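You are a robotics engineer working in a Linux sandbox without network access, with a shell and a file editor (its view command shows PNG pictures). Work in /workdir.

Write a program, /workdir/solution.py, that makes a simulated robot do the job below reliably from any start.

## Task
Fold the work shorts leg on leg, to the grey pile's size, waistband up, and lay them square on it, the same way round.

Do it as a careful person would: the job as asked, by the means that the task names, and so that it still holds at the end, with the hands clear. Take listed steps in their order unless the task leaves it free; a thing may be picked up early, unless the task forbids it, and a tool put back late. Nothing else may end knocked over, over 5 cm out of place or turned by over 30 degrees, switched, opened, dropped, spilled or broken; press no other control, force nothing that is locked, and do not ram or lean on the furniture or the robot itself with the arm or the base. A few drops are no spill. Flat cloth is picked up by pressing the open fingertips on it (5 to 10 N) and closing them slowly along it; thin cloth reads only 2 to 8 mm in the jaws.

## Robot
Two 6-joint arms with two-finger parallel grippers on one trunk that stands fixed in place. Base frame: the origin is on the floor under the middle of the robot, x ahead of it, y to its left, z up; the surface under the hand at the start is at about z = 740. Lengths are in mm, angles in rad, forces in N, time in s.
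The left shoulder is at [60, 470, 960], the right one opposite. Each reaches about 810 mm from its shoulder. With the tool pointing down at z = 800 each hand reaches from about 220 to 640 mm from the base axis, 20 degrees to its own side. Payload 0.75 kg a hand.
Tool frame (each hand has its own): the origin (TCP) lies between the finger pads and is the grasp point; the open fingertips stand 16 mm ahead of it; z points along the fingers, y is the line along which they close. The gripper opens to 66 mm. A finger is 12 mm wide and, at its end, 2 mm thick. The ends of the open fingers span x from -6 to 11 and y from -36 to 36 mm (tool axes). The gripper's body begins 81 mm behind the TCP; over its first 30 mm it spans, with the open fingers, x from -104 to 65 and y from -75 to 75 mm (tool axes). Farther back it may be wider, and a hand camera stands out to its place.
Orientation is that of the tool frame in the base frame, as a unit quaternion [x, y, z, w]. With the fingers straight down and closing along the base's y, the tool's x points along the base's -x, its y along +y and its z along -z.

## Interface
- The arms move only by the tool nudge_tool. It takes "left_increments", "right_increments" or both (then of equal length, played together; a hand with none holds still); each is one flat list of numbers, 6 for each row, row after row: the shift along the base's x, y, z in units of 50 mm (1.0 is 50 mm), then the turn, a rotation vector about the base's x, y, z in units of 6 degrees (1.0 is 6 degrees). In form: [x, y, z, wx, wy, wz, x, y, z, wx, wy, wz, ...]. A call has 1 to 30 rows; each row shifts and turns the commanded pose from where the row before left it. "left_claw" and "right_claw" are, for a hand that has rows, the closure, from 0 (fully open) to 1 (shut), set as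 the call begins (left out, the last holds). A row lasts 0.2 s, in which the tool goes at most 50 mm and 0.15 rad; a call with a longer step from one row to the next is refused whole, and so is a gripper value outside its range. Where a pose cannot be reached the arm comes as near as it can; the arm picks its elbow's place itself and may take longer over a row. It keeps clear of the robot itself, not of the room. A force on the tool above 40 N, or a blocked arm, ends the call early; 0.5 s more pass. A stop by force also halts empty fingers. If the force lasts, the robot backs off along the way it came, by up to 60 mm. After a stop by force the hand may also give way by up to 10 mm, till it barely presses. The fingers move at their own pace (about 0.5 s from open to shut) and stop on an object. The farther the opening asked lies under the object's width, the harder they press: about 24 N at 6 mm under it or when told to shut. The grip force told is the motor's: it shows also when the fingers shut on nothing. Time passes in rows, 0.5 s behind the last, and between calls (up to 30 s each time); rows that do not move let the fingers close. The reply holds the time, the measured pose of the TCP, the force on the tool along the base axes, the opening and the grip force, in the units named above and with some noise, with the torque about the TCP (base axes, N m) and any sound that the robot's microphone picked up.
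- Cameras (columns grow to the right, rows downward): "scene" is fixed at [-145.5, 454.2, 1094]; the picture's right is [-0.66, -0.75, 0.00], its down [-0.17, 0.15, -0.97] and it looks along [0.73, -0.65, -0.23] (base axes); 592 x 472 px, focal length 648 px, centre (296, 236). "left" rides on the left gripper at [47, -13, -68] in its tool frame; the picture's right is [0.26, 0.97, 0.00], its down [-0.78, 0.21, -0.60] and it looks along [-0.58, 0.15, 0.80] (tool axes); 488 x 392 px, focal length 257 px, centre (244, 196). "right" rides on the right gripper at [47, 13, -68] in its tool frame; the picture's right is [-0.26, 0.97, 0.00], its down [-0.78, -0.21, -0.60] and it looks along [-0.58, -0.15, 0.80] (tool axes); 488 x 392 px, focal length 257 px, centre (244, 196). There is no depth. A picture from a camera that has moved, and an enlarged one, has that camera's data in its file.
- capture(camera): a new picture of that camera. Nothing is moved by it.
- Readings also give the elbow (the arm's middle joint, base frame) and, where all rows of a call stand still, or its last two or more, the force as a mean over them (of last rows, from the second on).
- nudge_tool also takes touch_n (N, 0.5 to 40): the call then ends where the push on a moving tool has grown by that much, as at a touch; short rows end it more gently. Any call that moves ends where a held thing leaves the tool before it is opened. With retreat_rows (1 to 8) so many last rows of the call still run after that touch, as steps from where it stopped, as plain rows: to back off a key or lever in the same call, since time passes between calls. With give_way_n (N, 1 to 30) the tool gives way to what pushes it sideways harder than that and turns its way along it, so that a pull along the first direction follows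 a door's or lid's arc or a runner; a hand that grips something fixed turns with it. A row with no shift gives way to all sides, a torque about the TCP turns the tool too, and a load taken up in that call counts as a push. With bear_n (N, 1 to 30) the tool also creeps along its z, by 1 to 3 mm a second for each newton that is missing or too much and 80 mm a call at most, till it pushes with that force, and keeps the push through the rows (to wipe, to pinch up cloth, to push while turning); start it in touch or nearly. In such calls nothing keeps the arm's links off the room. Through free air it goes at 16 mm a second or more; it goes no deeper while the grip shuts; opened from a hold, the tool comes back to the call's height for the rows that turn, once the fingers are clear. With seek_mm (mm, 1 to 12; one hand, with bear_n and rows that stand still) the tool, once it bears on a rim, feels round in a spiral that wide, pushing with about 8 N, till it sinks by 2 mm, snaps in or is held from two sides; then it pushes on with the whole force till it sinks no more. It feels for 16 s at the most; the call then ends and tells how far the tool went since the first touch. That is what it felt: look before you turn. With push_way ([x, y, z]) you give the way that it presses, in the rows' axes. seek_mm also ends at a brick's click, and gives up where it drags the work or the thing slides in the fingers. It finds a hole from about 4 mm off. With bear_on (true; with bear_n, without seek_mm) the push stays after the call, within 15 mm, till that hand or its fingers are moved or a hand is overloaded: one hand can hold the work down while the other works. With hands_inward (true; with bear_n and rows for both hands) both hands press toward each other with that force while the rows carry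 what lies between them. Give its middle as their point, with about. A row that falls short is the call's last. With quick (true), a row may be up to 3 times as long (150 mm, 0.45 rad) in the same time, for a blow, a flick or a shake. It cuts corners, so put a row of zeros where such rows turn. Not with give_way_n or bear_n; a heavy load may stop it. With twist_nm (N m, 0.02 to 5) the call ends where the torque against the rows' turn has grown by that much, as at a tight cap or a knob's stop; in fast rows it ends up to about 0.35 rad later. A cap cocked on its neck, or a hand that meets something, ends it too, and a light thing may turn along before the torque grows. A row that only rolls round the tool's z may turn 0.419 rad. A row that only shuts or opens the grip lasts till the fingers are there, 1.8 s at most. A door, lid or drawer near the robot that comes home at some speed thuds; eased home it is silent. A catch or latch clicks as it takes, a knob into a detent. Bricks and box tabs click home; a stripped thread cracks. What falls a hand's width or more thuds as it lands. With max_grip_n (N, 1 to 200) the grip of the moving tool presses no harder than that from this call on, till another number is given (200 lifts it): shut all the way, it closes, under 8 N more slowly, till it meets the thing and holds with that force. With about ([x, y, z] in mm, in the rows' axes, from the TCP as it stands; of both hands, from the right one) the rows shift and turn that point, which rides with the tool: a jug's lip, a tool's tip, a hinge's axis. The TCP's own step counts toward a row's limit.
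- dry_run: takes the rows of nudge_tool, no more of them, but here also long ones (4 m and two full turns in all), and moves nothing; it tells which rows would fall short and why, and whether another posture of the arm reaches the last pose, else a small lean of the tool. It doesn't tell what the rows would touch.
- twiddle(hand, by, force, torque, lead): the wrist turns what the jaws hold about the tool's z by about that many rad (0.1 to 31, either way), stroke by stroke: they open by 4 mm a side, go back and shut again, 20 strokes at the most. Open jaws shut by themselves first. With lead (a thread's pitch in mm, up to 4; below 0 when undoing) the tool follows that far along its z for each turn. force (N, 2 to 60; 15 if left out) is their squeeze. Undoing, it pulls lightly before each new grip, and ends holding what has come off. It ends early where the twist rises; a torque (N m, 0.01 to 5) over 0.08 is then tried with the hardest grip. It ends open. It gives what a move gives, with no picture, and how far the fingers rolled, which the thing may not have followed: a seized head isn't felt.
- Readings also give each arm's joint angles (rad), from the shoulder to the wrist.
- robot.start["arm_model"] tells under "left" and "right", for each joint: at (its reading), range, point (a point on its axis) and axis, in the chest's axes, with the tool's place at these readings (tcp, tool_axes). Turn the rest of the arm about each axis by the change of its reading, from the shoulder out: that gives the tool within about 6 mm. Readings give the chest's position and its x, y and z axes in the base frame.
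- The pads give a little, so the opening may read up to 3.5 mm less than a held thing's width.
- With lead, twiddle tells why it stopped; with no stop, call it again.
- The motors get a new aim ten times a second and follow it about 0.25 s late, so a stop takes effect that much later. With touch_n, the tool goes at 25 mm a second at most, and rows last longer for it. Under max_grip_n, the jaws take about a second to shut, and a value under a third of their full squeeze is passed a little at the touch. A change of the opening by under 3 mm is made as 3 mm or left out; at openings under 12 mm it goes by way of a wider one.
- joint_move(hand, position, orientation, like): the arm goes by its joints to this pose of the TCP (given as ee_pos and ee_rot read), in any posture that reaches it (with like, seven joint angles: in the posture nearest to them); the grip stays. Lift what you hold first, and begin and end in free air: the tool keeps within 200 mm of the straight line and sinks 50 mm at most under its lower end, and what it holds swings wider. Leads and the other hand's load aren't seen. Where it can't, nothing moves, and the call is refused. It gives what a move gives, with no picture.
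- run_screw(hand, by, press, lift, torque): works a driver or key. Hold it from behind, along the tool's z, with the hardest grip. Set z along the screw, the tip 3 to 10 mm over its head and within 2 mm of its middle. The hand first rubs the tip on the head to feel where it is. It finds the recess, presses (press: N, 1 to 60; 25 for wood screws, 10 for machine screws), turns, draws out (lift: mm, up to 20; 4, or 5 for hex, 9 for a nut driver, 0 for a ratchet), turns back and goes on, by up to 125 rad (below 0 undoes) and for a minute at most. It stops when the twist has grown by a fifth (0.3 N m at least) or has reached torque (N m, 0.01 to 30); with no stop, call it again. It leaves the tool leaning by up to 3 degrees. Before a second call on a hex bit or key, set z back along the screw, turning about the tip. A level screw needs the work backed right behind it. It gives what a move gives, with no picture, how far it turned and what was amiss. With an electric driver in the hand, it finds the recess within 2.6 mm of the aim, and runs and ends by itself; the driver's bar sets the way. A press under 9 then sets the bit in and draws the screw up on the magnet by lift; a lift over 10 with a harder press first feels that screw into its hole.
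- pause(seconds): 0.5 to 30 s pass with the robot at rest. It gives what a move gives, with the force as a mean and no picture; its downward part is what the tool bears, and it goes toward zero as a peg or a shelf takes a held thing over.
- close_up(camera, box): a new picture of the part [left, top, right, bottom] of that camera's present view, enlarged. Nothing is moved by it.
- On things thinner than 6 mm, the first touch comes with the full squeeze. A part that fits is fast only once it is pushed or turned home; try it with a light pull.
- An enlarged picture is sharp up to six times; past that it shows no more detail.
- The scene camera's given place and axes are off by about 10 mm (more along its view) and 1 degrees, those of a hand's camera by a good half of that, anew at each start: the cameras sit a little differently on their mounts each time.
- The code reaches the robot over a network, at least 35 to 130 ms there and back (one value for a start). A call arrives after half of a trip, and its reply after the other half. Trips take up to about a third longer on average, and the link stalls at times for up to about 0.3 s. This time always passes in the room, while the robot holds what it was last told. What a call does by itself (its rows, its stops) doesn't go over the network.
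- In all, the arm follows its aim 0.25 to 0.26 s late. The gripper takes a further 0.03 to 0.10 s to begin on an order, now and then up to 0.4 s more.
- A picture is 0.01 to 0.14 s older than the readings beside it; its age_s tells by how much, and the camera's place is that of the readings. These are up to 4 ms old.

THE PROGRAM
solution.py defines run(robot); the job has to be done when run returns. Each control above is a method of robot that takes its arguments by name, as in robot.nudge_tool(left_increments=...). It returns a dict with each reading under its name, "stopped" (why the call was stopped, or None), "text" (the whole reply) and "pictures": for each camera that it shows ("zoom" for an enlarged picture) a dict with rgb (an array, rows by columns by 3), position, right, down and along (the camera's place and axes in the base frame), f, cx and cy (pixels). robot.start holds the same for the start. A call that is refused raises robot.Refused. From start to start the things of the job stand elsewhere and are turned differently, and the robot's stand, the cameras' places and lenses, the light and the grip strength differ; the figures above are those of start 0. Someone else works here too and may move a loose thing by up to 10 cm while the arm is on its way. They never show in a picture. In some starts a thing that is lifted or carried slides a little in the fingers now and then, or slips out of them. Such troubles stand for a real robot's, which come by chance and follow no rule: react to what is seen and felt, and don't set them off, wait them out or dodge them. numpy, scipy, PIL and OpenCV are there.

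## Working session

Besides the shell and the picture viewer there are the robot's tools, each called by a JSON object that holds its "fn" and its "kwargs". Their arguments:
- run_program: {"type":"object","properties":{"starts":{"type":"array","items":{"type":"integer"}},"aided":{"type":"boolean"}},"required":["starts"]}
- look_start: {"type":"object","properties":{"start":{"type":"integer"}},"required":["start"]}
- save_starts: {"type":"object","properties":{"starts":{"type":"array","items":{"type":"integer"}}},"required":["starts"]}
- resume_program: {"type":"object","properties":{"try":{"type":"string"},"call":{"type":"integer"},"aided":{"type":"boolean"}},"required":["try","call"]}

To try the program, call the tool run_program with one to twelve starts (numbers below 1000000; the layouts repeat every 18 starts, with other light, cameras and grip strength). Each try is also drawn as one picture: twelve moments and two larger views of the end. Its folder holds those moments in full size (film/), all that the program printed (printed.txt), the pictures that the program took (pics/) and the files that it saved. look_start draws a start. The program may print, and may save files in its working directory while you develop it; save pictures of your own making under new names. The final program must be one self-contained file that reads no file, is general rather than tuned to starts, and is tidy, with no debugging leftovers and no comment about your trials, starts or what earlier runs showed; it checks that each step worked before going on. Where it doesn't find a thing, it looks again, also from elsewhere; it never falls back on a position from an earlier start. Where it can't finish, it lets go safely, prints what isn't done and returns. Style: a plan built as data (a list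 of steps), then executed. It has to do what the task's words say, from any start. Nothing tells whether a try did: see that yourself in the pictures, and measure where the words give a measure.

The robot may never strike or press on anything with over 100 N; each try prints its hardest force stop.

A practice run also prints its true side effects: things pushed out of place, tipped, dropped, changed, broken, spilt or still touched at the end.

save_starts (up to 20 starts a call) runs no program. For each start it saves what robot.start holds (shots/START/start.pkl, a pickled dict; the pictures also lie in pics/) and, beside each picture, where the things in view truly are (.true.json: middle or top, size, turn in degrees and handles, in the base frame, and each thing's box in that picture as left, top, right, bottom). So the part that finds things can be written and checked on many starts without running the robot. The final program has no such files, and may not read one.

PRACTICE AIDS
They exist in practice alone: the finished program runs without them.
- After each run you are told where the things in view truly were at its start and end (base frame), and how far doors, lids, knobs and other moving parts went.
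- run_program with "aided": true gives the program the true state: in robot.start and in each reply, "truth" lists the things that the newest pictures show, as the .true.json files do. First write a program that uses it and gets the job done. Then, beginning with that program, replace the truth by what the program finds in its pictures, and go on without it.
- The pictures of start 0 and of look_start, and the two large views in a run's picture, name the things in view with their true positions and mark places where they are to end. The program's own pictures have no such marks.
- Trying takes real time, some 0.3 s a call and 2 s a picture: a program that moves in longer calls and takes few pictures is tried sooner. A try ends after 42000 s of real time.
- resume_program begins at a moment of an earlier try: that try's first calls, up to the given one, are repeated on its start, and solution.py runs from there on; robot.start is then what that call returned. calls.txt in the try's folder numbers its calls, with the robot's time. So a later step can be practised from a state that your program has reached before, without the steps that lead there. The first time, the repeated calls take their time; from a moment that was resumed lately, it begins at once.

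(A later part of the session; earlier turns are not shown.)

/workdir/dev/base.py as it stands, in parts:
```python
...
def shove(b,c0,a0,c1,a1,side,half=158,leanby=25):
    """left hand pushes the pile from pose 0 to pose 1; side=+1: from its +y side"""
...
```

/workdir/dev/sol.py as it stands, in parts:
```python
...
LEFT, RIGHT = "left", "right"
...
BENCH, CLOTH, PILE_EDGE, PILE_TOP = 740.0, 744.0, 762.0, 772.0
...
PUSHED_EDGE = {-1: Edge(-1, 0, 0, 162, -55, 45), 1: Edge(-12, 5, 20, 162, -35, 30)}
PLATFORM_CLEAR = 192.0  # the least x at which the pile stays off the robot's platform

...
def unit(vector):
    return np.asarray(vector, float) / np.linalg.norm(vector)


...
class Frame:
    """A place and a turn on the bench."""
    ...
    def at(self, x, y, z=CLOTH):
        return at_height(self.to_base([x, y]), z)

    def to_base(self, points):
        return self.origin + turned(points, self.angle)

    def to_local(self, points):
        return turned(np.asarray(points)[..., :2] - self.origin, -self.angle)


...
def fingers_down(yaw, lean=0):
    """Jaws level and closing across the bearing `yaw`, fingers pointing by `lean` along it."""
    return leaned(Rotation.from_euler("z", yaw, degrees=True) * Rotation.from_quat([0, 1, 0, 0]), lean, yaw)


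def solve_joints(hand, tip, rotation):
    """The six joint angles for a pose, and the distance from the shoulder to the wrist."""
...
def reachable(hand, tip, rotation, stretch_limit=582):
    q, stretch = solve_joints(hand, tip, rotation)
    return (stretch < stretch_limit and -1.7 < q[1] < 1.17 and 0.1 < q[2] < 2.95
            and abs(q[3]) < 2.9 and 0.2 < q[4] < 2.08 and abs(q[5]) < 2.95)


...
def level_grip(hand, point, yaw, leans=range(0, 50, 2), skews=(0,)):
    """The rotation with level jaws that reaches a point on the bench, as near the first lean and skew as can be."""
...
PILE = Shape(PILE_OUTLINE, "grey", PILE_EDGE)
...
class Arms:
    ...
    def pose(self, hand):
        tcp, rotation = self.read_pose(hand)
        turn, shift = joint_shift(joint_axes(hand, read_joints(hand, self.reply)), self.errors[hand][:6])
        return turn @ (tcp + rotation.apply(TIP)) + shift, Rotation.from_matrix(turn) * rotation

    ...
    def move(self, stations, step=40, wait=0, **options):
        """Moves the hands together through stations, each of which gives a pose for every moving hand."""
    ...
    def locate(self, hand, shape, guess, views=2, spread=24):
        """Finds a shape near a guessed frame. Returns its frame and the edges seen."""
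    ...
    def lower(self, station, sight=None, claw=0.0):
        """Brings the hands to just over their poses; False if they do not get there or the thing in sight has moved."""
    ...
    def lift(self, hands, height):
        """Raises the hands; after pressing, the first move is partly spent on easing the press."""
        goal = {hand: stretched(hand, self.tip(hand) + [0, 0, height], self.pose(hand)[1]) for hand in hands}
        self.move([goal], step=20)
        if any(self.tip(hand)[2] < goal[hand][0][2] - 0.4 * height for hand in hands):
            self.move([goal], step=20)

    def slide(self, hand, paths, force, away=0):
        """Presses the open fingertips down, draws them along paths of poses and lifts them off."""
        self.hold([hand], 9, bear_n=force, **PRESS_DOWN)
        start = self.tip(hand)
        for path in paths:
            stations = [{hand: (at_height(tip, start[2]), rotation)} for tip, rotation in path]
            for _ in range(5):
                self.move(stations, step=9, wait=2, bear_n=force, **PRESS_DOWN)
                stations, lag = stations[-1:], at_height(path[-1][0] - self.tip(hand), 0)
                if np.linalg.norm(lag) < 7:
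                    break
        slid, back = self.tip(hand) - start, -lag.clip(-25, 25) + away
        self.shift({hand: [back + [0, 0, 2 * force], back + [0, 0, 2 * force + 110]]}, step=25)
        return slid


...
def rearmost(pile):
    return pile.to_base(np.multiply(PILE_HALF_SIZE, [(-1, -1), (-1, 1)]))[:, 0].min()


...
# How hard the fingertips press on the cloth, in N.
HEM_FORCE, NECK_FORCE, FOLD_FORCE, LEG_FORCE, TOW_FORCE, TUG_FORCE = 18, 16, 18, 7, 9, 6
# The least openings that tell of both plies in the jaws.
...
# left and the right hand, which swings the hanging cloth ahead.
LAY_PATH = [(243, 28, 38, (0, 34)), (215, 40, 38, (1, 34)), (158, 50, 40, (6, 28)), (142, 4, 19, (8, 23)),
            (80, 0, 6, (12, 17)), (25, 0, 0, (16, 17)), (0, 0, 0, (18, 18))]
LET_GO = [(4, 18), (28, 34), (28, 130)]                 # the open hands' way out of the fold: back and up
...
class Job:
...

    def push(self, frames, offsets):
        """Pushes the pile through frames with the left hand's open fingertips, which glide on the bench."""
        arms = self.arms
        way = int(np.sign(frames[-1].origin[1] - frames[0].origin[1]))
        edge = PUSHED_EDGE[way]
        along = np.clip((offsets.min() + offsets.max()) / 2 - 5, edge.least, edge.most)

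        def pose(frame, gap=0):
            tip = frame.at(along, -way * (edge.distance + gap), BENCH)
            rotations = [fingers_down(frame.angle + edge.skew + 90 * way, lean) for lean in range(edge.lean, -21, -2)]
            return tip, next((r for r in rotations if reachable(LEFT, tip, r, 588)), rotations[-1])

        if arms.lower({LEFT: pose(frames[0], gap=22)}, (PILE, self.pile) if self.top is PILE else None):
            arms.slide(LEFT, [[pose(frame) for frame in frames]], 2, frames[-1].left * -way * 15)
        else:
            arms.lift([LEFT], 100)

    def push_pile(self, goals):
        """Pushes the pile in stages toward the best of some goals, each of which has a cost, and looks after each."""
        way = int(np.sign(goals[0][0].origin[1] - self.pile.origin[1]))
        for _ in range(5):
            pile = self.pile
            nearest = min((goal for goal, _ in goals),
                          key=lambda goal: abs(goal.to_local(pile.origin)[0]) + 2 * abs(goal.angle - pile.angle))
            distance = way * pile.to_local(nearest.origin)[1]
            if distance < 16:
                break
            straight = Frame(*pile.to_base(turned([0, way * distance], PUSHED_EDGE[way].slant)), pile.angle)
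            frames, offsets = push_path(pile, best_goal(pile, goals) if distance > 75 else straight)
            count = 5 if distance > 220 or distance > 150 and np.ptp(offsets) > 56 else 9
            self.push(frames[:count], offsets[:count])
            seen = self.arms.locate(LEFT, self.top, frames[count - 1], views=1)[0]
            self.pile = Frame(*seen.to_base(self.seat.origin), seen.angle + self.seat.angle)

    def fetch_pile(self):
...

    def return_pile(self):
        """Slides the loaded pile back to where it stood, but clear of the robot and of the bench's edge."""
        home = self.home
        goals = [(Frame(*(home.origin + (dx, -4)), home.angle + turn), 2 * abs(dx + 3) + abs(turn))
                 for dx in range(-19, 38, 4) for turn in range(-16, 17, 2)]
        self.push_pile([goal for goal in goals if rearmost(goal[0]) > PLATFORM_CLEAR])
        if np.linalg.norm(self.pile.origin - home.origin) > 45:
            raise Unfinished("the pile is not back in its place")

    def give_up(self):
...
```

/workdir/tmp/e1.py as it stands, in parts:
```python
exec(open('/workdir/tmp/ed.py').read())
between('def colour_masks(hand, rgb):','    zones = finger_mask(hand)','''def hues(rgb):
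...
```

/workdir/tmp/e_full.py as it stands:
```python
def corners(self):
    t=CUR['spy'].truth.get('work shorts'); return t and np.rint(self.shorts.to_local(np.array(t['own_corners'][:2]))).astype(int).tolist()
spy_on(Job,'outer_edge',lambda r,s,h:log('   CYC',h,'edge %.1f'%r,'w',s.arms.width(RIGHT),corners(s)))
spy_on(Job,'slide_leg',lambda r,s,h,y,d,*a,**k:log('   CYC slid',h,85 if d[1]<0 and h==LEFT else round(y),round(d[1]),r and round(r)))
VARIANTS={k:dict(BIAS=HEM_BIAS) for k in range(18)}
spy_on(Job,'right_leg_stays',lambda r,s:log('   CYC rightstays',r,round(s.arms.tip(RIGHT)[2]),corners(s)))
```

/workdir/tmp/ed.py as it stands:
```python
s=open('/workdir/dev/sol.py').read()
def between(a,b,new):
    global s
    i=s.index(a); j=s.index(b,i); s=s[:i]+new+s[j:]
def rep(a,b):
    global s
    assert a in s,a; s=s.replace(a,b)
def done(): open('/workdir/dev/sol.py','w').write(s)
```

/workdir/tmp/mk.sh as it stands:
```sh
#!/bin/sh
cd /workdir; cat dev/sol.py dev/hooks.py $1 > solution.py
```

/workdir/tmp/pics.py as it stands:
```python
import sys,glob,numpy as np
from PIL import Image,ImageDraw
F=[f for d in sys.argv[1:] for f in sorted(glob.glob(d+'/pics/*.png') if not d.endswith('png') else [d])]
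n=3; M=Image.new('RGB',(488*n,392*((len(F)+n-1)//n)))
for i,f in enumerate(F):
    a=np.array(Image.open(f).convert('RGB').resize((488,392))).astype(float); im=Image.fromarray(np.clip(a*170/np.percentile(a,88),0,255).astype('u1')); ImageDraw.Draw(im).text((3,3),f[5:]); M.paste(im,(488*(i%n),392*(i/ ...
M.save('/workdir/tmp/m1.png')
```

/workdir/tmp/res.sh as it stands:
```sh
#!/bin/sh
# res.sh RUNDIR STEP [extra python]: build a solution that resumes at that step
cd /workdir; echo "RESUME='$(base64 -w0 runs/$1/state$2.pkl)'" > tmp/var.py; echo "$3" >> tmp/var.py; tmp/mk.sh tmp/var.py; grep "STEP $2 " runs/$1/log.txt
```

View /workdir/tmp/m1.png

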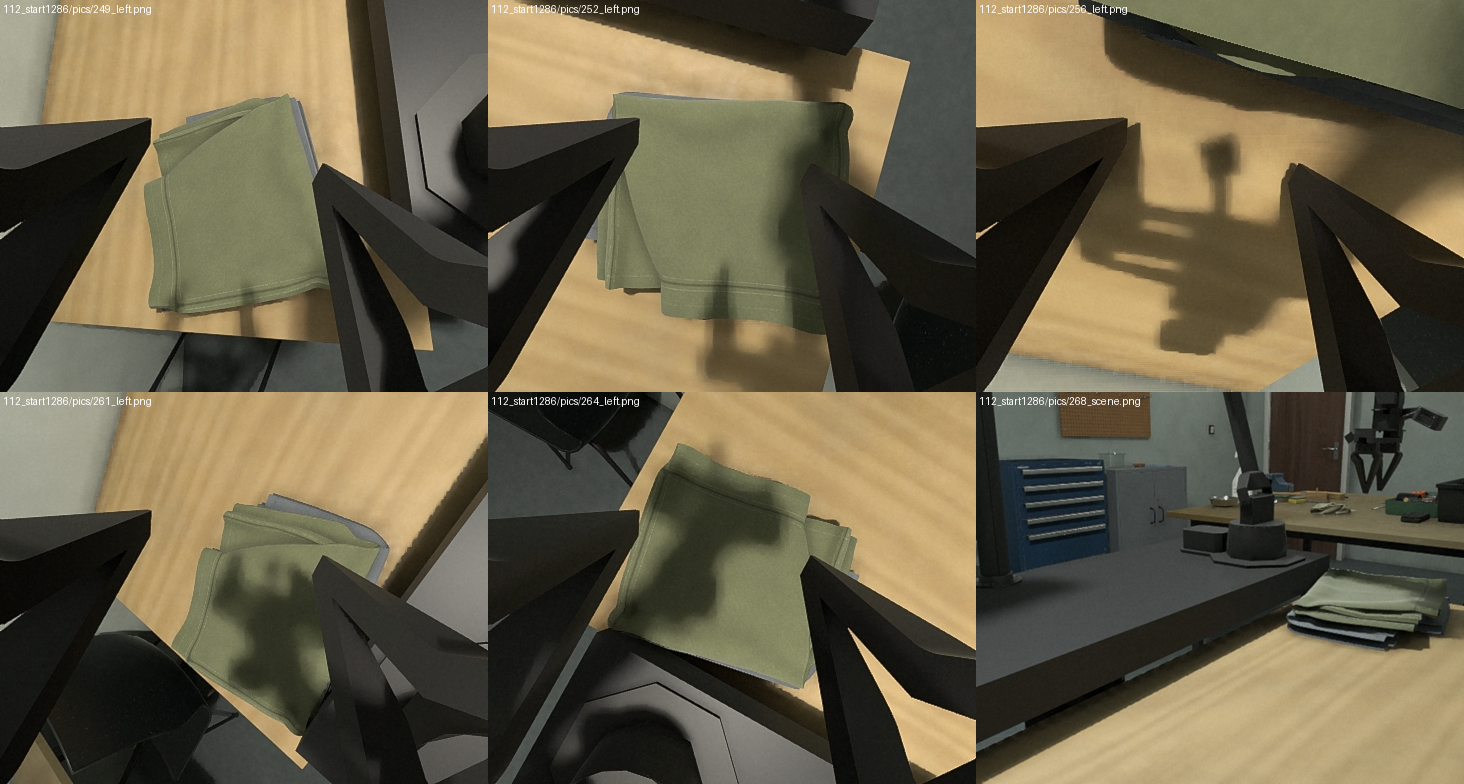

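```bash
cd /workdir && for s in 1286 384; do echo == $s; grep "CYC\|PROBE\|HALVED\|PICKED\|UNPINCH\|GRIPS\|stopped\|INPILE" runs/111_start$s/log.txt | uniq | sed 's/np.float64//g' | cut -c1-190; done; echo; for d in runs/109_* runs/111_*; do echo -n "${d: -3} "; grep -m1 "HALVED" $d/log.txt | cut -c10-140 | tr '\n' ' '; grep -m1 PROBE $d/log.txt | sed 's/.*neck//; s/hem.*span//'; done; python3 tmp/pics.py $(ls runs/111_start1286/pics/*.png | sed -n '21,26p')
```

```text
== 1286
   CYC slid left 85 -78 -73
   CYC left edge 239.8 w 66.0 [[-7, -315], [-48, 233]]
   PICKED [3.4]
   CYC slid left 165 30 28
   CYC left edge 223.1 w 3.4 [[-26, -272], [-64, 196]]
   CYC rightstays False 834 [[-43, -249], [-76, 168]]
   PICKED [4.6]
   PROBE hang     waist [-10, 40, -172] [-12, -31, -179] neck [22, 1, -1] hem [-81, 23, -243] [-49, 64, -249] span 402 w 4.6 3.6
   HALVED (185,-6,44.3) [[-4, -294], [3, -293], [462, -157], [469, -190]] neck [455.  -1.] top 774.0
   HALVED (285,-132,26.4) [[-3, -301], [3, -266], [457, -163], [460, -196]] neck [451. -10.] top 775.0
   PICKED [6.6, 6.0]
   GRIPS {'left': (101.14925568677802), 'right': (-97.14925568677802)} {'right': (-12.0), 'left': (0.0)}
   INPILE the shorts corners [[144, -164], [191, -132], [219, 103], [104, 105]] own [[139, -159], [176, -136], [164, -50], [212, -88]] neck [219, 103] top 1066.0
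   INPILE END corners [[-123, -121], [91, -126], [126, 145], [-129, 151]] own [[91, -126], [97, -102], [126, -14], [125, -44]] neck [126, 142] top 808.0
   INPILE END corners [[-125, -119], [91, -126], [126, 145], [-131, 154]] own [[91, -126], [97, -102], [126, -14], [124, -44]] neck [126, 141] top 808.0
   INPILE END corners [[-123, -119], [92, -127], [129, 143], [-129, 154]] own [[92, -127], [98, -103], [128, -15], [125, -45]] neck [129, 139] top 808.0
== 384
   CYC slid left 85 -78 -72
   CYC left edge 242.3 w 66.0 [[-7, -319], [-38, 231]]
   PICKED [3.5]
   CYC slid left 165 30 31
   CYC left edge 228.2 w 3.5 [[-27, -268], [-52, 201]]
   CYC rightstays False 832 [[-37, -251], [-63, 173]]
   PICKED [5.2]
   PROBE hang     waist [-17, 4, -178] [-11, -51, -169] neck [22, -3, 14] hem [-102, -3, -244] [-89, 36, -244] span 401 w 5.0 3.5
   HALVED (187,35,43.2) [[-5, -308], [-7, -304], [460, -190], [470, -192]] neck [461.   2.] top 768.0
   HALVED (301,-117,27.8) [[-7, -315], [-10, -307], [452, -201], [458, -204]] neck [453.  -9.] top 767.0
#138 t=215 n bear_n=2 l [343.6 527.1 743.8] F=[-0.  0.  1.] w=65.8 g=0.0 roll=-0.1 M=-0.10 stopped in row 8 (left hand): the force on the tool passed its limit at 40 N (the readings are from
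   PICKED [5.8, 4.5]
   UNPINCH
   PICKED [7.5, 6.2]
   GRIPS {'left': (100.47260989201897), 'right': (-88.47260989201897)} {'right': (-20.0), 'left': (0.0)}
   INPILE the shorts corners [[101, -175], [186, -137], [197, 114], [113, 101]] own [[101, -175], [143, -149], [170, -70], [211, -81]] neck [197, 114] top 1061.0
   INPILE END corners [[-157, -133], [64, -123], [143, 142], [-126, 152]] own [[-25, -155], [64, -123], [127, -53], [130, -53]] neck [143, 142] top 822.0
   INPILE END corners [[-157, -134], [64, -123], [143, 142], [-132, 151]] own [[-25, -155], [64, -123], [127, -53], [130, -53]] neck [143, 142] top 820.0
   INPILE END corners [[-155, -134], [65, -120], [142, 146], [-134, 151]] own [[-14, -156], [65, -120], [127, -51], [131, -49]] neck [142, 146] top 819.0

262  (186,-1,42.2) [[10, -311], [7, -301], [473, -177], [483, -180]] neck [472.  12.] top 768.0  [39, 1, 8]  402 w 5.4 3.8
263  (187,19,43.7) [[3, -308], [-1, -294], [470, -183], [479, -187]] neck [467.   7.] top 766.0  [31, 0, 9]  402 w 4.9 5.6
265  (182,18,43.5) [[16, -314], [3, -307], [477, -184], [478, -190]] neck [473.   6.] top 764.0  [33, -2, 17]  403 w 5.2 4.4
267  (188,-14,41.4) [[3, -296], [10, -300], [473, -164], [470, -186]] neck [465.   6.] top 775.0  [32, 0, 6]  402 w 4.4 3.7
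268  (189,-9,44.7) [[-4, -291], [5, -288], [465, -158], [470, -188]] neck [464.   6.] top 775.0  [25, 2, 3]  404 w 4.5 3.5
270  (184,-8,44.2) [[1, -316], [0, -304], [470, -191], [473, -196]] neck [473.  -3.] top 766.0  [30, -7, 9]  398 w 5.3 3.6
272  (182,-22,45.4) [[21, -308], [-1, -303], [466, -187], [485, -171]] neck [473.   1.] top 775.0  [38, -1, -1]  371 w 4.6 3.9
273  (200,16,44.9) [[5, -304], [1, -295], [470, -179], [477, -177]] neck [472.  16.] top 768.0  [35, 9, 8]  401 w 4.8 5.6
274  (185,-18,42.8) [[3, -305], [7, -299], [472, -164], [476, -186]] neck [467.   7.] top 764.0  [27, -4, 5]  402 w 4.3 3.5
275  (186,-0,43.7) [[10, -311], [-4, -300], [468, -189], [480, -187]] neck [473.   2.] top 768.0  [24, -6, 4]  400 w 4.6 5.7
276  (190,-26,45.5) [[11, -312], [0, -290], [472, -190], [479, -187]] neck [481.   1.] top 770.0  [38, -1, 14]  401 w 4.6 3.2
279  (192,11,43.2) [[-1, -305], [11, -299], [472, -164], [476, -190]] neck [460.   0.] top 777.0  [27, -7, -4]  401 w 4.4 3.4
282  (185,9,43.3) [[1, -308], [12, -253], [464, -172], [474, -175]] neck [464.  16.] top 766.0  [36, 2, 14]  397 w 5.1 3.9
286  (185,-6,44.3) [[-4, -294], [3, -293], [462, -157], [469, -190]] neck [455.  -1.] top 774.0  [22, 1, -1]  402 w 4.6 3.6
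287  (192,-22,44.2) [[3, -298], [0, -294], [468, -172], [474, -181]] neck [465.   9.] top 767.0  [32, 0, 5]  402 w 4.7 3.8
289  (185,-6,45.4) [[0, -303], [6, -307], [467, -179], [472, -180]] neck [466.  10.] top 772.0  [36, 2, 10]  401 w 4.6 3.5
290  (186,-20,45.6) [[13, -298], [0, -301], [469, -187], [478, -175]] neck [473.   8.] top 775.0  [34, 8, 4]  402 w 4.7 3.4
292  (187,-19,43.5) [[4, -294], [9, -298], [475, -168], [472, -181]] neck [470.   9.] top 778.0  [30, 0, 17]  405 w 5.8 3.8
294  (181,-13,41.8) [[7, -311], [10, -304], [478, -176], [480, -176]] neck [467.  17.] top 773.0  [36, 8, 15]  401 w 5.3 5.9
379  (188,1,43.7) [[2, -312], [-1, -302], [472, -175], [473, -194]] neck [468.  -0.] top 765.0  [28, -4, 4]  401 w 4.9 5.6
380  (184,-5,42.9) [[9, -302], [13, -303], [476, -167], [480, -190]] neck [471.   3.] top 776.0  [36, 1, 4]  400 w 4.4 3.3
384  (187,35,43.2) [[-5, -308], [-7, -304], [460, -190], [470, -192]] neck [461.   2.] top 768.0  [22, -3, 14]  401 w 5.0 3.5
385  (187,-20,42.8) [[2, -304], [-4, -294], [465, -181], [474, -175]] neck [464.  10.] top 770.0  [43, 8, 0]  396 w 4.9 3.5
395  (191,9,44.6) [[6, -307], [0, -296], [469, -177], [474, -182]] neck [469.  10.] top 770.0  [37, 1, 12]  402 w 5.2 6.0
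```

View /workdir/tmp/m1.png

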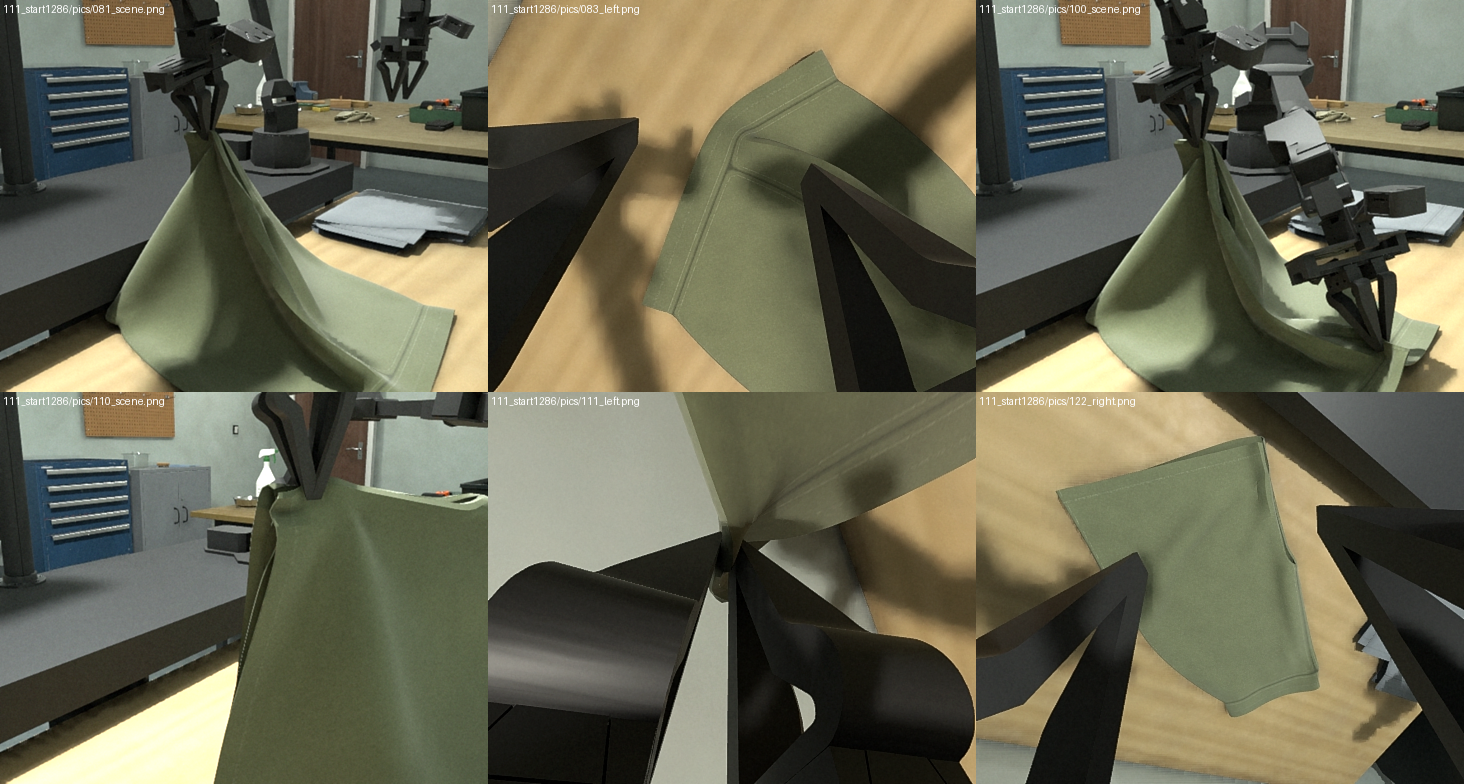

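```bash
cd /workdir && cp dev/sol.py dev/sol_111.py && cat > tmp/edit1.py <<'EOF'
exec(open('/workdir/tmp/ed.py').read())
rep("""[(243, 28, 38, (0, 34)), (215, 40, 38, (1, 34)), (158, 50, 40, (6, 28)), (142, 4, 19, (8, 23)),
            (80, 0, 6,""",
    """[(243, 26, 43, (0, 34)), (215, 37, 43, (1, 34)), (185, 33, 42, (4, 31)), (158, 42, 40, (6, 28)),
            (142, 4, 19, (8, 23)), (80, 0, 6,""")
rep('''    def slide(self, hand, paths, force, away=0):
        """Presses the open fingertips down, draws them along paths of poses and lifts them off."""
''','''    def slide(self, hand, paths, force, rounds=5, away=None):
        """Presses the open fingertips down, draws them along paths of poses and lifts them off.

        Each round after the first works off the lag that friction leaves, but may end in a jerk past the goal.
        """
''')
rep("""            for _ in range(5):
                self.move(stations, step=9""","""            for _ in range(rounds):
                self.move(stations, step=9""")
rep("-lag.clip(-25, 25) + away","-lag.clip(-25, 25) if away is None else away")
rep('''    def push(self, frames, offsets):
        """Pushes the pile through frames with the left hand's open fingertips, which glide on the bench."""
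        arms = self.arms
''','''    def shove(self, path, expected):
        """Pushes the pile with the left hand's open fingertips, which glide on the bench, and finds it again."""
        arms = self.arms
        if arms.lower({LEFT: path[0]}, (PILE, self.pile) if self.top is PILE else None):
            arms.slide(LEFT, [path[1:]], GLIDE_FORCE, rounds=2, away=25 * unit(path[-2][0] - path[-1][0]))
        else:
            arms.lift([LEFT], 100)
        seen = arms.locate(LEFT, self.top, expected, views=1)[0]
        self.pile = Frame(*seen.to_base(self.seat.origin), seen.angle + self.seat.angle)

    def push(self, frames, offsets):
        """Pushes the pile sideways through frames."""
''')
rep('''        if arms.lower({LEFT: pose(frames[0], gap=22)}, (PILE, self.pile) if self.top is PILE else None):
            arms.slide(LEFT, [[pose(frame) for frame in frames]], 2, frames[-1].left * -way * 15)
        else:
            arms.lift([LEFT], 100)
''','''        self.shove([pose(frames[0], gap=22), *map(pose, frames)], frames[-1])
''')
rep('''            seen = self.arms.locate(LEFT, self.top, frames[count - 1], views=1)[0]
            self.pile = Frame(*seen.to_base(self.seat.origin), seen.angle + self.seat.angle)
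''','')
rep('''        self.push_pile([goal for goal in goals if rearmost(goal[0]) > PLATFORM_CLEAR])
''','''        self.push_pile([goal for goal in goals if rearmost(goal[0]) > PLATFORM_CLEAR])
        if np.linalg.norm(self.pile.origin - home.origin) > 30:
            self.draw_pile_in()
''')
rep('''    def return_pile(self):
''','''    def draw_pile_in(self):
        """Pushes the pile by its waistbands toward the robot, as far as it stands too far out and has room."""
        pile = self.pile
        way = min(-pile.to_local(self.home.origin)[0], rearmost(pile) - PLATFORM_CLEAR)
        if way > 10:
            x, y = FRONT_CONTACT
            path = [(pile.at(x + gap, y, BENCH), fingers_down(pile.angle)) for gap in (24, -way)]
            self.shove(path, Frame(*pile.to_base([-way, 0]), pile.angle))

    def return_pile(self):
''')
rep("""PLATFORM_CLEAR = 192.0  # the least""","""FRONT_CONTACT = (148.0, 15.0)   # where the fingertips are as they meet the pile's waistbands
PLATFORM_CLEAR = 192.0          # the least""")
rep("LEG_FORCE, TOW_FORCE, TUG_FORCE = 18, 16, 18, 7, 9, 6","LEG_FORCE, TOW_FORCE, TUG_FORCE, GLIDE_FORCE = 18, 16, 18, 7, 9, 6, 2")
done()
EOF
python3 tmp/edit1.py && awk 'length>120' dev/sol.py; tmp/mk.sh tmp/e_full.py && timeout 500 python3 dev/mock2.py 4 13 2>&1 | grep -v "hands near\|table" | tail -6; python3 - <<'EOF'
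import sys; sys.path.insert(0,'dev')
from sol import *
for p in ((540,531,12),(560,531,15),(375,610,10),(462,450,8),(470,501,20)):
    f=Frame(*p); print(p,reachable(LEFT,f.at(172,15,BENCH),fingers_down(f.angle),590),solve_joints(LEFT,f.at(172,15,BENCH),fingers_down(f.angle))[1])
EOF
```

```text
start 4
  time 380 calls 215
   BERTH (501,531,0.0) (424,202,-18.0)
start 13
  time 385 calls 218
   BERTH (336,490,2.1) (389,134,8.0)
(540, 531, 12) False 654.6881948797098
(560, 531, 15) False 673.0539796700724
(375, 610, 10) True 515.9669385111231
(462, 450, 8) True 570.56208366549
(470, 501, 20) True 575.9640756318875
```

```bash
cd /workdir && cat > tmp/edit1.py <<'EOF'
exec(open('/workdir/tmp/ed.py').read())
rep('''        pile = self.pile
        way = min(-pile.to_local(self.home.origin)[0], rearmost(pile) - PLATFORM_CLEAR)
        if way > 10:
            x, y = FRONT_CONTACT
            path = [(pile.at(x + gap, y, BENCH), fingers_down(pile.angle)) for gap in (24, -way)]
            self.shove(path, Frame(*pile.to_base([-way, 0]), pile.angle))
''','''        pile, (x, y) = self.pile, FRONT_CONTACT
        way = min(-pile.to_local(self.home.origin)[0], rearmost(pile) - PLATFORM_CLEAR)
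        start, end = pile.at(x + 24, y, BENCH), pile.at(x - way, y, BENCH)
        rotation = level_grip(LEFT, start, pile.angle, range(0, 12, 2))
        if way > 10 and rotation is not None:
            self.shove([(start, rotation), (end, rotation)], Frame(*pile.to_base([-way, 0]), pile.angle))
''')
done()
EOF
python3 tmp/edit1.py && awk 'length>120' dev/sol.py; tmp/res.sh 111_start1286 13 "_r=Job.return_pile
def return_pile(s): s.pile=Frame(409,477,7); _r(s)
Job.return_pile=return_pile"
```

```text
STEP 13 return_pile after call 191
```

{"fn": "resume_program", "kwargs": {"try": "111_start1286", "call": 209, "aided": true}}

```text
start 1286: the program ran to its end; ended at 355 s after 12 calls; force stops 0; side effects: none; picture: runs/113_start1286/film.png
truly, at the start (base frame, mm): work shorts middle [423.0, 0.0, 743.0], its own corners (two of the hem, then the upper outer ends) [[185.0, -317.0, 746.0], [185.0, 317.0, 746.0], [665.0, 198.0, 747.0], [664.0, -195.0, 750.0]], the middle of its top edge [665.0, 0.0, 743.0], 100% lying open; scrap tray middle [280.0, -420.0, 756.0], turned -90.0 degrees
truly, at the end (base frame, mm): work shorts middle [332.0, 512.0, 782.0], its own corners (two of the hem, then the upper outer ends) [[456.0, 373.0, 775.0], [458.0, 398.0, 794.0], [473.0, 489.0, 773.0], [475.0, 460.0, 781.0]], the middle of its top edge [448.0, 642.0, 808.0], 30% lying open; folded shorts middle [345.0, 483.0, 764.0], turned -81.0 degrees; folded shorts middle [348.0, 479.0, 748.0], turned -81.0 degrees; scrap tray middle [280.0, -420.0, 756.0], turned -90.0 degrees; worn gear middle [305.0, -560.0, 782.0], turned -90.0 degrees; ratchet cover middle [305.0, -573.0, 780.0], turned -90.0 degrees; worn pawl middle [305.0,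 -592.0, 778.0], turned -90.0 degrees; new gear middle [500.0, -530.0, 765.0], turned -70.0 degrees
```

```bash
cd /workdir && cp dev/sol.py solution.py; grep -v "settled\|lowered" $(ls -d runs/* | tail -1)/log.txt | sed 's/TRUTH.*open/TRUTH open/; s/ w=6.*//' | cut -c1-170
```

```text
START 16 None
STEP 13 return_pile after call 0
#1 t=340 j  l [571.3 509.8 840. ] F=[-4. -0.  0.]
#2 t=341 n left_claw=0.0 l [581.7 515.2 790.4] F=[1. 0. 1.]
#3 t=342 n  l [578.  514.9 752.5] F=[1. 0. 1.]
#4 t=344 n bear_n=2 l [577.1 514.8 740.3] F=[-2.  0.  6.]
#5 t=347 n bear_n=2 l [498.5 502.6 740.7] F=[ 7. -1.  2.]
#6 t=349 n  l [514.5 503.  840. ] F=[ 0. -1. -3.]
#7 t=351 j  l [ 337.1  471.3 1036.5] F=[4. 0. 0.]
   fit green 420 (341,495,4.5) 0.47
   LOCATED green (341,495,4.5) guess (350,470,7.0)
   TRUTH open 0.3 piles [(345.0, 483.0, 9.0), (348.0, 479.0, 9.0)]
#9 t=352 n left_claw=0 l [ 336.7  471.  1036.6] F=[4. 2. 1.]
#10 t=354 j  l [329.5 469.9 995.6] F=[ 3. -0.  0.]
#11 t=354 j  r [ 328.6 -400.5  995.9] F=[ 1. -0. -0.]
   TRUTH open 0.3 piles [(345.0, 483.0, 9.0), (348.0, 479.0, 9.0)]
   INPILE END corners [[-123, -120], [92, -126], [126, 145], [-131, 152]] own [[92, -126], [98, -102], [127, -14], [125, -43]] neck [127, 141] top 808.0
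HOME (343,492,2.6) (327,472,1.1)
```

```bash
cd /workdir && cat > tmp/edit1.py <<'EOF'
exec(open('/workdir/tmp/ed.py').read())
rep("rearmost(pile) - PLATFORM_CLEAR)\n","rearmost(pile) - PLATFORM_CLEAR) - 6\n")
rep("if way > 10 and rotation","if way > 8 and rotation")
done()
EOF
python3 tmp/edit1.py && cp dev/sol.py solution.py && cp dev/sol.py dev/sol_114.py && python3 -c "import solution"
```

```text
(no output)
```

{"fn": "run_program", "kwargs": {"starts": [397,398,399,401,402,403,404,408,409,410,412,413]}}

```text
start 397: the program ran to its end; ended at 318 s after 203 calls; force stops 0; side effects: none; picture: runs/114_start397/film.png
truly, at the start (base frame, mm): work shorts middle [423.0, 0.0, 743.0], its own corners (two of the hem, then the upper outer ends) [[185.0, -317.0, 746.0], [185.0, 317.0, 746.0], [665.0, 198.0, 747.0], [664.0, -195.0, 750.0]], the middle of its top edge [665.0, 0.0, 743.0], 100% lying open; scrap tray middle [280.0, -420.0, 756.0], turned -90.0 degrees; folded shorts middle [393.0, 475.0, 764.0], turned -87.0 degrees; folded shorts middle [387.0, 480.0, 748.0], turned -90.0 degrees; new gear middle [500.0, -530.0, 765.0], turned -70.0 degrees
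truly, at the end (base frame, mm): work shorts middle [376.0, 494.0, 782.0], its own corners (two of the hem, then the upper outer ends) [[474.0, 339.0, 776.0], [503.0, 375.0, 787.0], [529.0, 460.0, 773.0], [531.0, 462.0, 800.0]], the middle of its top edge [491.0, 649.0, 785.0], 30% lying open; folded shorts middle [401.0, 475.0, 764.0], turned -77.0 degrees; scrap tray middle [280.0, -420.0, 756.0], turned -90.0 degrees; folded shorts middle [394.0, 472.0, 748.0], turned -77.0 degrees; worn gear middle [305.0, -560.0, 782.0], turned -90.0 degrees; ratchet cover middle [305.0, -573.0, 780.0], turned -90.0 degrees; worn pawl middle [305.0, -592.0, 778.0], turned -90.0 degrees; new gear middle [500.0, -530.0, 765.0], turned -70.0 degrees

start 398: the program ran to its end; ended at 319 s after 207 calls; force stops 1, the hardest at 40 N; side effects: none; picture: runs/114_start398/film.png
truly, at the start (base frame, mm): work shorts middle [423.0, 0.0, 743.0], its own corners (two of the hem, then the upper outer ends) [[185.0, -317.0, 746.0], [185.0, 317.0, 746.0], [665.0, 198.0, 747.0], [664.0, -195.0, 750.0]], the middle of its top edge [665.0, 0.0, 743.0], 100% lying open; folded shorts middle [434.0, 474.0, 764.0], turned -89.0 degrees; scrap tray middle [280.0, -420.0, 756.0], turned -90.0 degrees; folded shorts middle [427.0, 479.0, 748.0], turned -92.0 degrees
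truly, at the end (base frame, mm): work shorts middle [426.0, 479.0, 783.0], its own corners (two of the hem, then the upper outer ends) [[526.0, 322.0, 774.0], [551.0, 355.0, 782.0], [575.0, 461.0, 773.0], [580.0, 447.0, 786.0]], the middle of its top edge [541.0, 634.0, 789.0], 31% lying open; scrap tray middle [280.0, -420.0, 756.0], turned -90.0 degrees; folded shorts middle [440.0, 461.0, 764.0], turned -77.0 degrees; worn gear middle [305.0, -560.0, 782.0], turned -90.0 degrees; ratchet cover middle [305.0, -573.0, 780.0], turned -90.0 degrees; worn pawl middle [305.0, -592.0, 778.0], turned -90.0 degrees; new gear middle [500.0, -530.0, 765.0], turned -70.0 degrees; new pawl middle [469.0, -619.0, 761.0], turned -55.0 degrees

start 399: the program ran to its end; ended at 353 s after 204 calls; force stops 0; side effects: none; picture: runs/114_start399/film.png
truly, at the start (base frame, mm): work shorts middle [423.0, 50.0, 743.0], its own corners (two of the hem, then the upper outer ends) [[185.0, -267.0, 746.0], [185.0, 367.0, 746.0], [665.0, 248.0, 747.0], [664.0, -145.0, 750.0]], the middle of its top edge [665.0, 50.0, 743.0], 100% lying open; scrap tray middle [280.0, -370.0, 756.0], turned -90.0 degrees; folded shorts middle [353.0, 539.0, 764.0], turned -94.0 degrees; folded shorts middle [348.0, 545.0, 748.0], turned -97.0 degrees
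truly, at the end (base frame, mm): work shorts middle [348.0, 567.0, 782.0], its own corners (two of the hem, then the upper outer ends) [[445.0, 410.0, 782.0], [471.0, 450.0, 786.0], [499.0, 525.0, 774.0], [502.0, 520.0, 788.0]], the middle of its top edge [477.0, 713.0, 787.0], 31% lying open; folded shorts middle [358.0, 538.0, 764.0], turned -83.0 degrees; worn gear middle [305.0, -510.0, 782.0], turned -90.0 degrees; ratchet cover middle [305.0, -523.0, 780.0], turned -90.0 degrees; scrap tray middle [280.0, -370.0, 756.0], turned -90.0 degrees; folded shorts middle [353.0, 536.0, 748.0], turned -84.0 degrees; worn pawl middle [305.0, -542.0, 778.0], turned -90.0 degrees; new gear middle [500.0, -480.0, 765.0], turned -70.0 degrees; new pawl middle [469.0, -569.0, 761.0], turned -55.0 degrees; leaflet middle [708.0, -570.0, 873.0], turned -90.0 degrees

start 401: the program ran to its end; ended at 350 s after 208 calls; force stops 0; side effects: none; picture: runs/114_start401/film.png
truly, at the start (base frame, mm): work shorts middle [473.0, 50.0, 743.0], its own corners (two of the hem, then the upper outer ends) [[235.0, -267.0, 746.0], [235.0, 367.0, 746.0], [715.0, 248.0, 747.0], [714.0, -145.0, 750.0]], the middle of its top edge [715.0, 50.0, 743.0], 100% lying open; folded shorts middle [402.0, 530.0, 764.0], turned -87.0 degrees; folded shorts middle [396.0, 536.0, 748.0], turned -89.0 degrees; scrap tray middle [330.0, -370.0, 756.0], turned -90.0 degrees
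truly, at the end (base frame, mm): work shorts middle [374.0, 558.0, 785.0], its own corners (two of the hem, then the upper outer ends) [[487.0, 400.0, 774.0], [522.0, 444.0, 782.0], [522.0, 546.0, 775.0], [530.0, 552.0, 789.0]], the middle of its top edge [460.0, 733.0, 778.0], 31% lying open; worn gear middle [355.0, -510.0, 782.0], turned -90.0 degrees; ratchet cover middle [355.0, -523.0, 780.0], turned -90.0 degrees; scrap tray middle [330.0, -370.0, 756.0], turned -90.0 degrees; folded shorts middle [399.0, 537.0, 764.0], turned -72.0 degrees; worn pawl middle [355.0, -542.0, 778.0], turned -90.0 degrees; new gear middle [550.0, -480.0, 765.0], turned -70.0 degrees; new pawl middle [519.0, -569.0, 761.0], turned -55.0 degrees

start 402: the program ran to its end; ended at 380 s after 235 calls; force stops 0; side effects: none; picture: runs/114_start402/film.png
truly, at the start (base frame, mm): work shorts middle [423.0, 100.0, 743.0], its own corners (two of the hem, then the upper outer ends) [[185.0, -217.0, 746.0], [185.0, 417.0, 746.0], [665.0, 298.0, 747.0], [664.0, -95.0, 750.0]], the middle of its top edge [665.0, 100.0, 743.0], 100% lying open; scrap tray middle [280.0, -320.0, 756.0], turned -90.0 degrees; worn gear middle [305.0, -460.0, 782.0], turned -90.0 degrees
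truly, at the end (base frame, mm): work shorts middle [338.0, 629.0, 782.0], its own corners (two of the hem, then the upper outer ends) [[381.0, 439.0, 774.0], [450.0, 484.0, 782.0], [486.0, 582.0, 774.0], [486.0, 583.0, 790.0]], the middle of its top edge [472.0, 776.0, 783.0], 32% lying open; ratchet cover middle [305.0, -473.0, 780.0], turned -90.0 degrees; worn gear middle [305.0, -460.0, 782.0], turned -90.0 degrees; worn pawl middle [305.0, -492.0, 778.0], turned -90.0 degrees; scrap tray middle [280.0, -320.0, 756.0], turned -90.0 degrees; folded shorts middle [354.0, 602.0, 764.0], turned -87.0 degrees; new gear middle [500.0, -430.0, 765.0], turned -70.0 degrees; new pawl middle [469.0, -519.0, 761.0], turned -55.0 degrees; leaflet middle [718.0, -539.0, 873.0], turned -92.0 degrees

start 403: the program ran to its end; ended at 335 s after 202 calls; force stops 0; side effects: none; picture: runs/114_start403/film.png
truly, at the start (base frame, mm): work shorts middle [473.0, -50.0, 743.0], its own corners (two of the hem, then the upper outer ends) [[235.0, -367.0, 746.0], [235.0, 267.0, 746.0], [715.0, 148.0, 747.0], [714.0, -245.0, 750.0]], the middle of its top edge [715.0, -50.0, 743.0], 100% lying open; scrap tray middle [330.0, -470.0, 756.0], turned -90.0 degrees; worn gear middle [355.0, -610.0, 782.0], turned -90.0 degrees
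truly, at the end (base frame, mm): work shorts middle [413.0, 451.0, 782.0], its own corners (two of the hem, then the upper outer ends) [[510.0, 292.0, 773.0], [545.0, 323.0, 781.0], [571.0, 435.0, 773.0], [561.0, 433.0, 801.0]], the middle of its top edge [515.0, 622.0, 782.0], 31% lying open; folded shorts middle [430.0, 435.0, 764.0], turned -76.0 degrees; scrap tray middle [330.0, -470.0, 756.0], turned -90.0 degrees; folded shorts middle [424.0, 434.0, 748.0], turned -75.0 degrees; worn gear middle [355.0, -610.0, 782.0], turned -90.0 degrees; ratchet cover middle [355.0, -623.0, 780.0], turned -90.0 degrees; worn pawl middle [355.0, -642.0, 778.0], turned -90.0 degrees; new gear middle [550.0, -580.0, 765.0], turned -70.0 degrees; new pawl middle [519.0, -669.0, 761.0], turned -55.0 degrees

start 404: the program ran to its end; ended at 352 s after 207 calls; force stops 0; side effects: none; picture: runs/114_start404/film.png
truly, at the start (base frame, mm): work shorts middle [423.0, 0.0, 743.0], its own corners (two of the hem, then the upper outer ends) [[185.0, -317.0, 746.0], [185.0, 317.0, 746.0], [665.0, 198.0, 747.0], [664.0, -195.0, 750.0]], the middle of its top edge [665.0, 0.0, 743.0], 100% lying open; scrap tray middle [280.0, -420.0, 756.0], turned -90.0 degrees
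truly, at the end (base frame, mm): work shorts middle [354.0, 510.0, 782.0], its own corners (two of the hem, then the upper outer ends) [[481.0, 377.0, 773.0], [488.0, 407.0, 790.0], [505.0, 501.0, 773.0], [509.0, 476.0, 781.0]], the middle of its top edge [463.0, 665.0, 789.0], 31% lying open; folded shorts middle [374.0, 491.0, 764.0], turned -73.0 degrees; scrap tray middle [280.0, -420.0, 756.0], turned -90.0 degrees; folded shorts middle [376.0, 491.0, 748.0], turned -72.0 degrees; worn gear middle [305.0, -560.0, 782.0], turned -90.0 degrees; ratchet cover middle [305.0, -573.0, 780.0], turned -90.0 degrees; worn pawl middle [305.0, -592.0, 778.0], turned -90.0 degrees; new gear middle [500.0, -530.0, 765.0], turned -70.0 degrees

start 408: the program ran to its end; ended at 326 s after 202 calls; force stops 1, the hardest at 40 N; side effects: none; picture: runs/114_start408/film.png
truly, at the start (base frame, mm): work shorts middle [423.0, -50.0, 743.0], its own corners (two of the hem, then the upper outer ends) [[185.0, -367.0, 746.0], [185.0, 267.0, 746.0], [665.0, 148.0, 747.0], [664.0, -245.0, 750.0]], the middle of its top edge [665.0, -50.0, 743.0], 100% lying open; scrap tray middle [280.0, -470.0, 756.0], turned -90.0 degrees; new gear middle [500.0, -580.0, 765.0], turned -70.0 degrees; folded shorts middle [374.0, 437.0, 764.0], turned -93.0 degrees; worn gear middle [305.0, -610.0, 782.0], turned -90.0 degrees; folded shorts middle [368.0, 443.0, 748.0], turned -96.0 degrees; ratchet cover middle [305.0, -623.0, 780.0], turned -90.0 degrees
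truly, at the end (base frame, mm): work shorts middle [369.0, 453.0, 782.0], its own corners (two of the hem, then the upper outer ends) [[469.0, 295.0, 777.0], [487.0, 326.0, 786.0], [523.0, 418.0, 773.0], [521.0, 408.0, 790.0]], the middle of its top edge [497.0, 599.0, 793.0], 31% lying open; folded shorts middle [386.0, 435.0, 764.0], turned -79.0 degrees; folded shorts middle [381.0, 432.0, 748.0], turned -80.0 degrees; scrap tray middle [280.0, -470.0, 756.0], turned -90.0 degrees; worn gear middle [305.0, -610.0, 782.0], turned -90.0 degrees; ratchet cover middle [305.0, -623.0, 780.0], turned -90.0 degrees; worn pawl middle [305.0, -642.0, 778.0], turned -90.0 degrees; new gear middle [500.0, -580.0, 765.0], turned -70.0 degrees; new pawl middle [469.0, -669.0, 761.0], turned -55.0 degrees

start 409: the program ran to its end; ended at 334 s after 203 calls; force stops 0; side effects: none; picture: runs/114_start409/film.png
truly, at the start (base frame, mm): work shorts middle [423.0, 0.0, 743.0], its own corners (two of the hem, then the upper outer ends) [[185.0, -317.0, 746.0], [185.0, 317.0, 746.0], [665.0, 198.0, 747.0], [664.0, -195.0, 750.0]], the middle of its top edge [665.0, 0.0, 743.0], 100% lying open; scrap tray middle [280.0, -420.0, 756.0], turned -90.0 degrees; folded shorts middle [336.0, 491.0, 764.0], turned -88.0 degrees; folded shorts middle [329.0, 496.0, 748.0], turned -91.0 degrees
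truly, at the end (base frame, mm): work shorts middle [352.0, 506.0, 782.0], its own corners (two of the hem, then the upper outer ends) [[467.0, 351.0, 783.0], [488.0, 389.0, 783.0], [504.0, 491.0, 774.0], [504.0, 471.0, 782.0]], the middle of its top edge [459.0, 660.0, 788.0], 31% lying open; folded shorts middle [371.0, 484.0, 764.0], turned -76.0 degrees; scrap tray middle [280.0, -420.0, 756.0], turned -90.0 degrees; worn gear middle [305.0, -560.0, 782.0], turned -90.0 degrees; ratchet cover middle [305.0, -573.0, 780.0], turned -90.0 degrees; worn pawl middle [305.0, -592.0, 778.0], turned -90.0 degrees; new gear middle [500.0, -530.0, 765.0], turned -70.0 degrees; new pawl middle [469.0, -619.0, 761.0], turned -55.0 degrees

start 410: the program ran to its end; ended at 330 s after 199 calls; force stops 0; side effects: none; picture: runs/114_start410/film.png
truly, at the start (base frame, mm): work shorts middle [473.0, -50.0, 743.0], its own corners (two of the hem, then the upper outer ends) [[235.0, -367.0, 746.0], [235.0, 267.0, 746.0], [715.0, 148.0, 747.0], [714.0, -245.0, 750.0]], the middle of its top edge [715.0, -50.0, 743.0], 100% lying open
truly, at the end (base frame, mm): work shorts middle [386.0, 460.0, 782.0], its own corners (two of the hem, then the upper outer ends) [[487.0, 300.0, 774.0], [524.0, 352.0, 786.0], [545.0, 463.0, 773.0], [548.0, 439.0, 781.0]], the middle of its top edge [487.0, 625.0, 790.0], 32% lying open; folded shorts middle [408.0, 438.0, 764.0], turned -70.0 degrees; folded shorts middle [402.0, 435.0, 748.0], turned -71.0 degrees; scrap tray middle [330.0, -470.0, 756.0], turned -90.0 degrees; worn gear middle [355.0, -610.0, 782.0], turned -90.0 degrees; ratchet cover middle [355.0, -623.0, 780.0], turned -90.0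 degrees; worn pawl middle [355.0, -642.0, 778.0], turned -90.0 degrees; new gear middle [550.0, -580.0, 765.0], turned -70.0 degrees

start 412: the program ran to its end; ended at 336 s after 208 calls; force stops 0; side effects: none; picture: runs/114_start412/film.png
truly, at the start (base frame, mm): work shorts middle [473.0, -50.0, 743.0], its own corners (two of the hem, then the upper outer ends) [[235.0, -367.0, 746.0], [235.0, 267.0, 746.0], [715.0, 148.0, 747.0], [714.0, -245.0, 750.0]], the middle of its top edge [715.0, -50.0, 743.0], 100% lying open; scrap tray middle [330.0, -470.0, 756.0], turned -90.0 degrees; worn gear middle [355.0, -610.0, 782.0], turned -90.0 degrees; ratchet cover middle [355.0, -623.0, 780.0], turned -90.0 degrees
truly, at the end (base frame, mm): work shorts middle [413.0, 477.0, 782.0], its own corners (two of the hem, then the upper outer ends) [[516.0, 323.0, 775.0], [533.0, 356.0, 787.0], [574.0, 467.0, 773.0], [577.0, 449.0, 789.0]], the middle of its top edge [528.0, 637.0, 788.0], 31% lying open; folded shorts middle [437.0, 462.0, 764.0], turned -73.0 degrees; scrap tray middle [330.0, -470.0, 756.0], turned -90.0 degrees; folded shorts middle [433.0, 459.0, 748.0], turned -73.0 degrees; worn gear middle [355.0, -610.0, 782.0], turned -90.0 degrees; ratchet cover middle [355.0, -623.0, 780.0], turned -90.0 degrees; worn pawl middle [355.0, -642.0, 778.0], turned -90.0 degrees; new gear middle [550.0, -580.0, 765.0], turned -70.0 degrees

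start 413: the program ran to its end; ended at 328 s after 202 calls; force stops 0; side effects: none; picture: runs/114_start413/film.png
truly, at the start (base frame, mm): work shorts middle [473.0, 50.0, 743.0], its own corners (two of the hem, then the upper outer ends) [[235.0, -267.0, 746.0], [235.0, 367.0, 746.0], [715.0, 248.0, 747.0], [714.0, -145.0, 750.0]], the middle of its top edge [715.0, 50.0, 743.0], 100% lying open; scrap tray middle [330.0, -370.0, 756.0], turned -90.0 degrees; folded shorts middle [422.0, 536.0, 764.0], turned -89.0 degrees
truly, at the end (base frame, mm): work shorts middle [404.0, 565.0, 782.0], its own corners (two of the hem, then the upper outer ends) [[495.0, 400.0, 779.0], [538.0, 450.0, 785.0], [568.0, 559.0, 774.0], [564.0, 546.0, 789.0]], the middle of its top edge [511.0, 734.0, 793.0], 32% lying open; worn gear middle [355.0, -510.0, 782.0], turned -90.0 degrees; ratchet cover middle [355.0, -523.0, 780.0], turned -90.0 degrees; scrap tray middle [330.0, -370.0, 756.0], turned -90.0 degrees; worn pawl middle [355.0, -542.0, 778.0], turned -90.0 degrees; folded shorts middle [426.0, 544.0, 764.0], turned -73.0 degrees; folded shorts middle [420.0, 541.0, 748.0], turned -74.0 degrees; new gear middle [550.0, -480.0, 765.0], turned -70.0 degrees; new pawl middle [519.0, -569.0, 761.0], turned -55.0 degrees
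```

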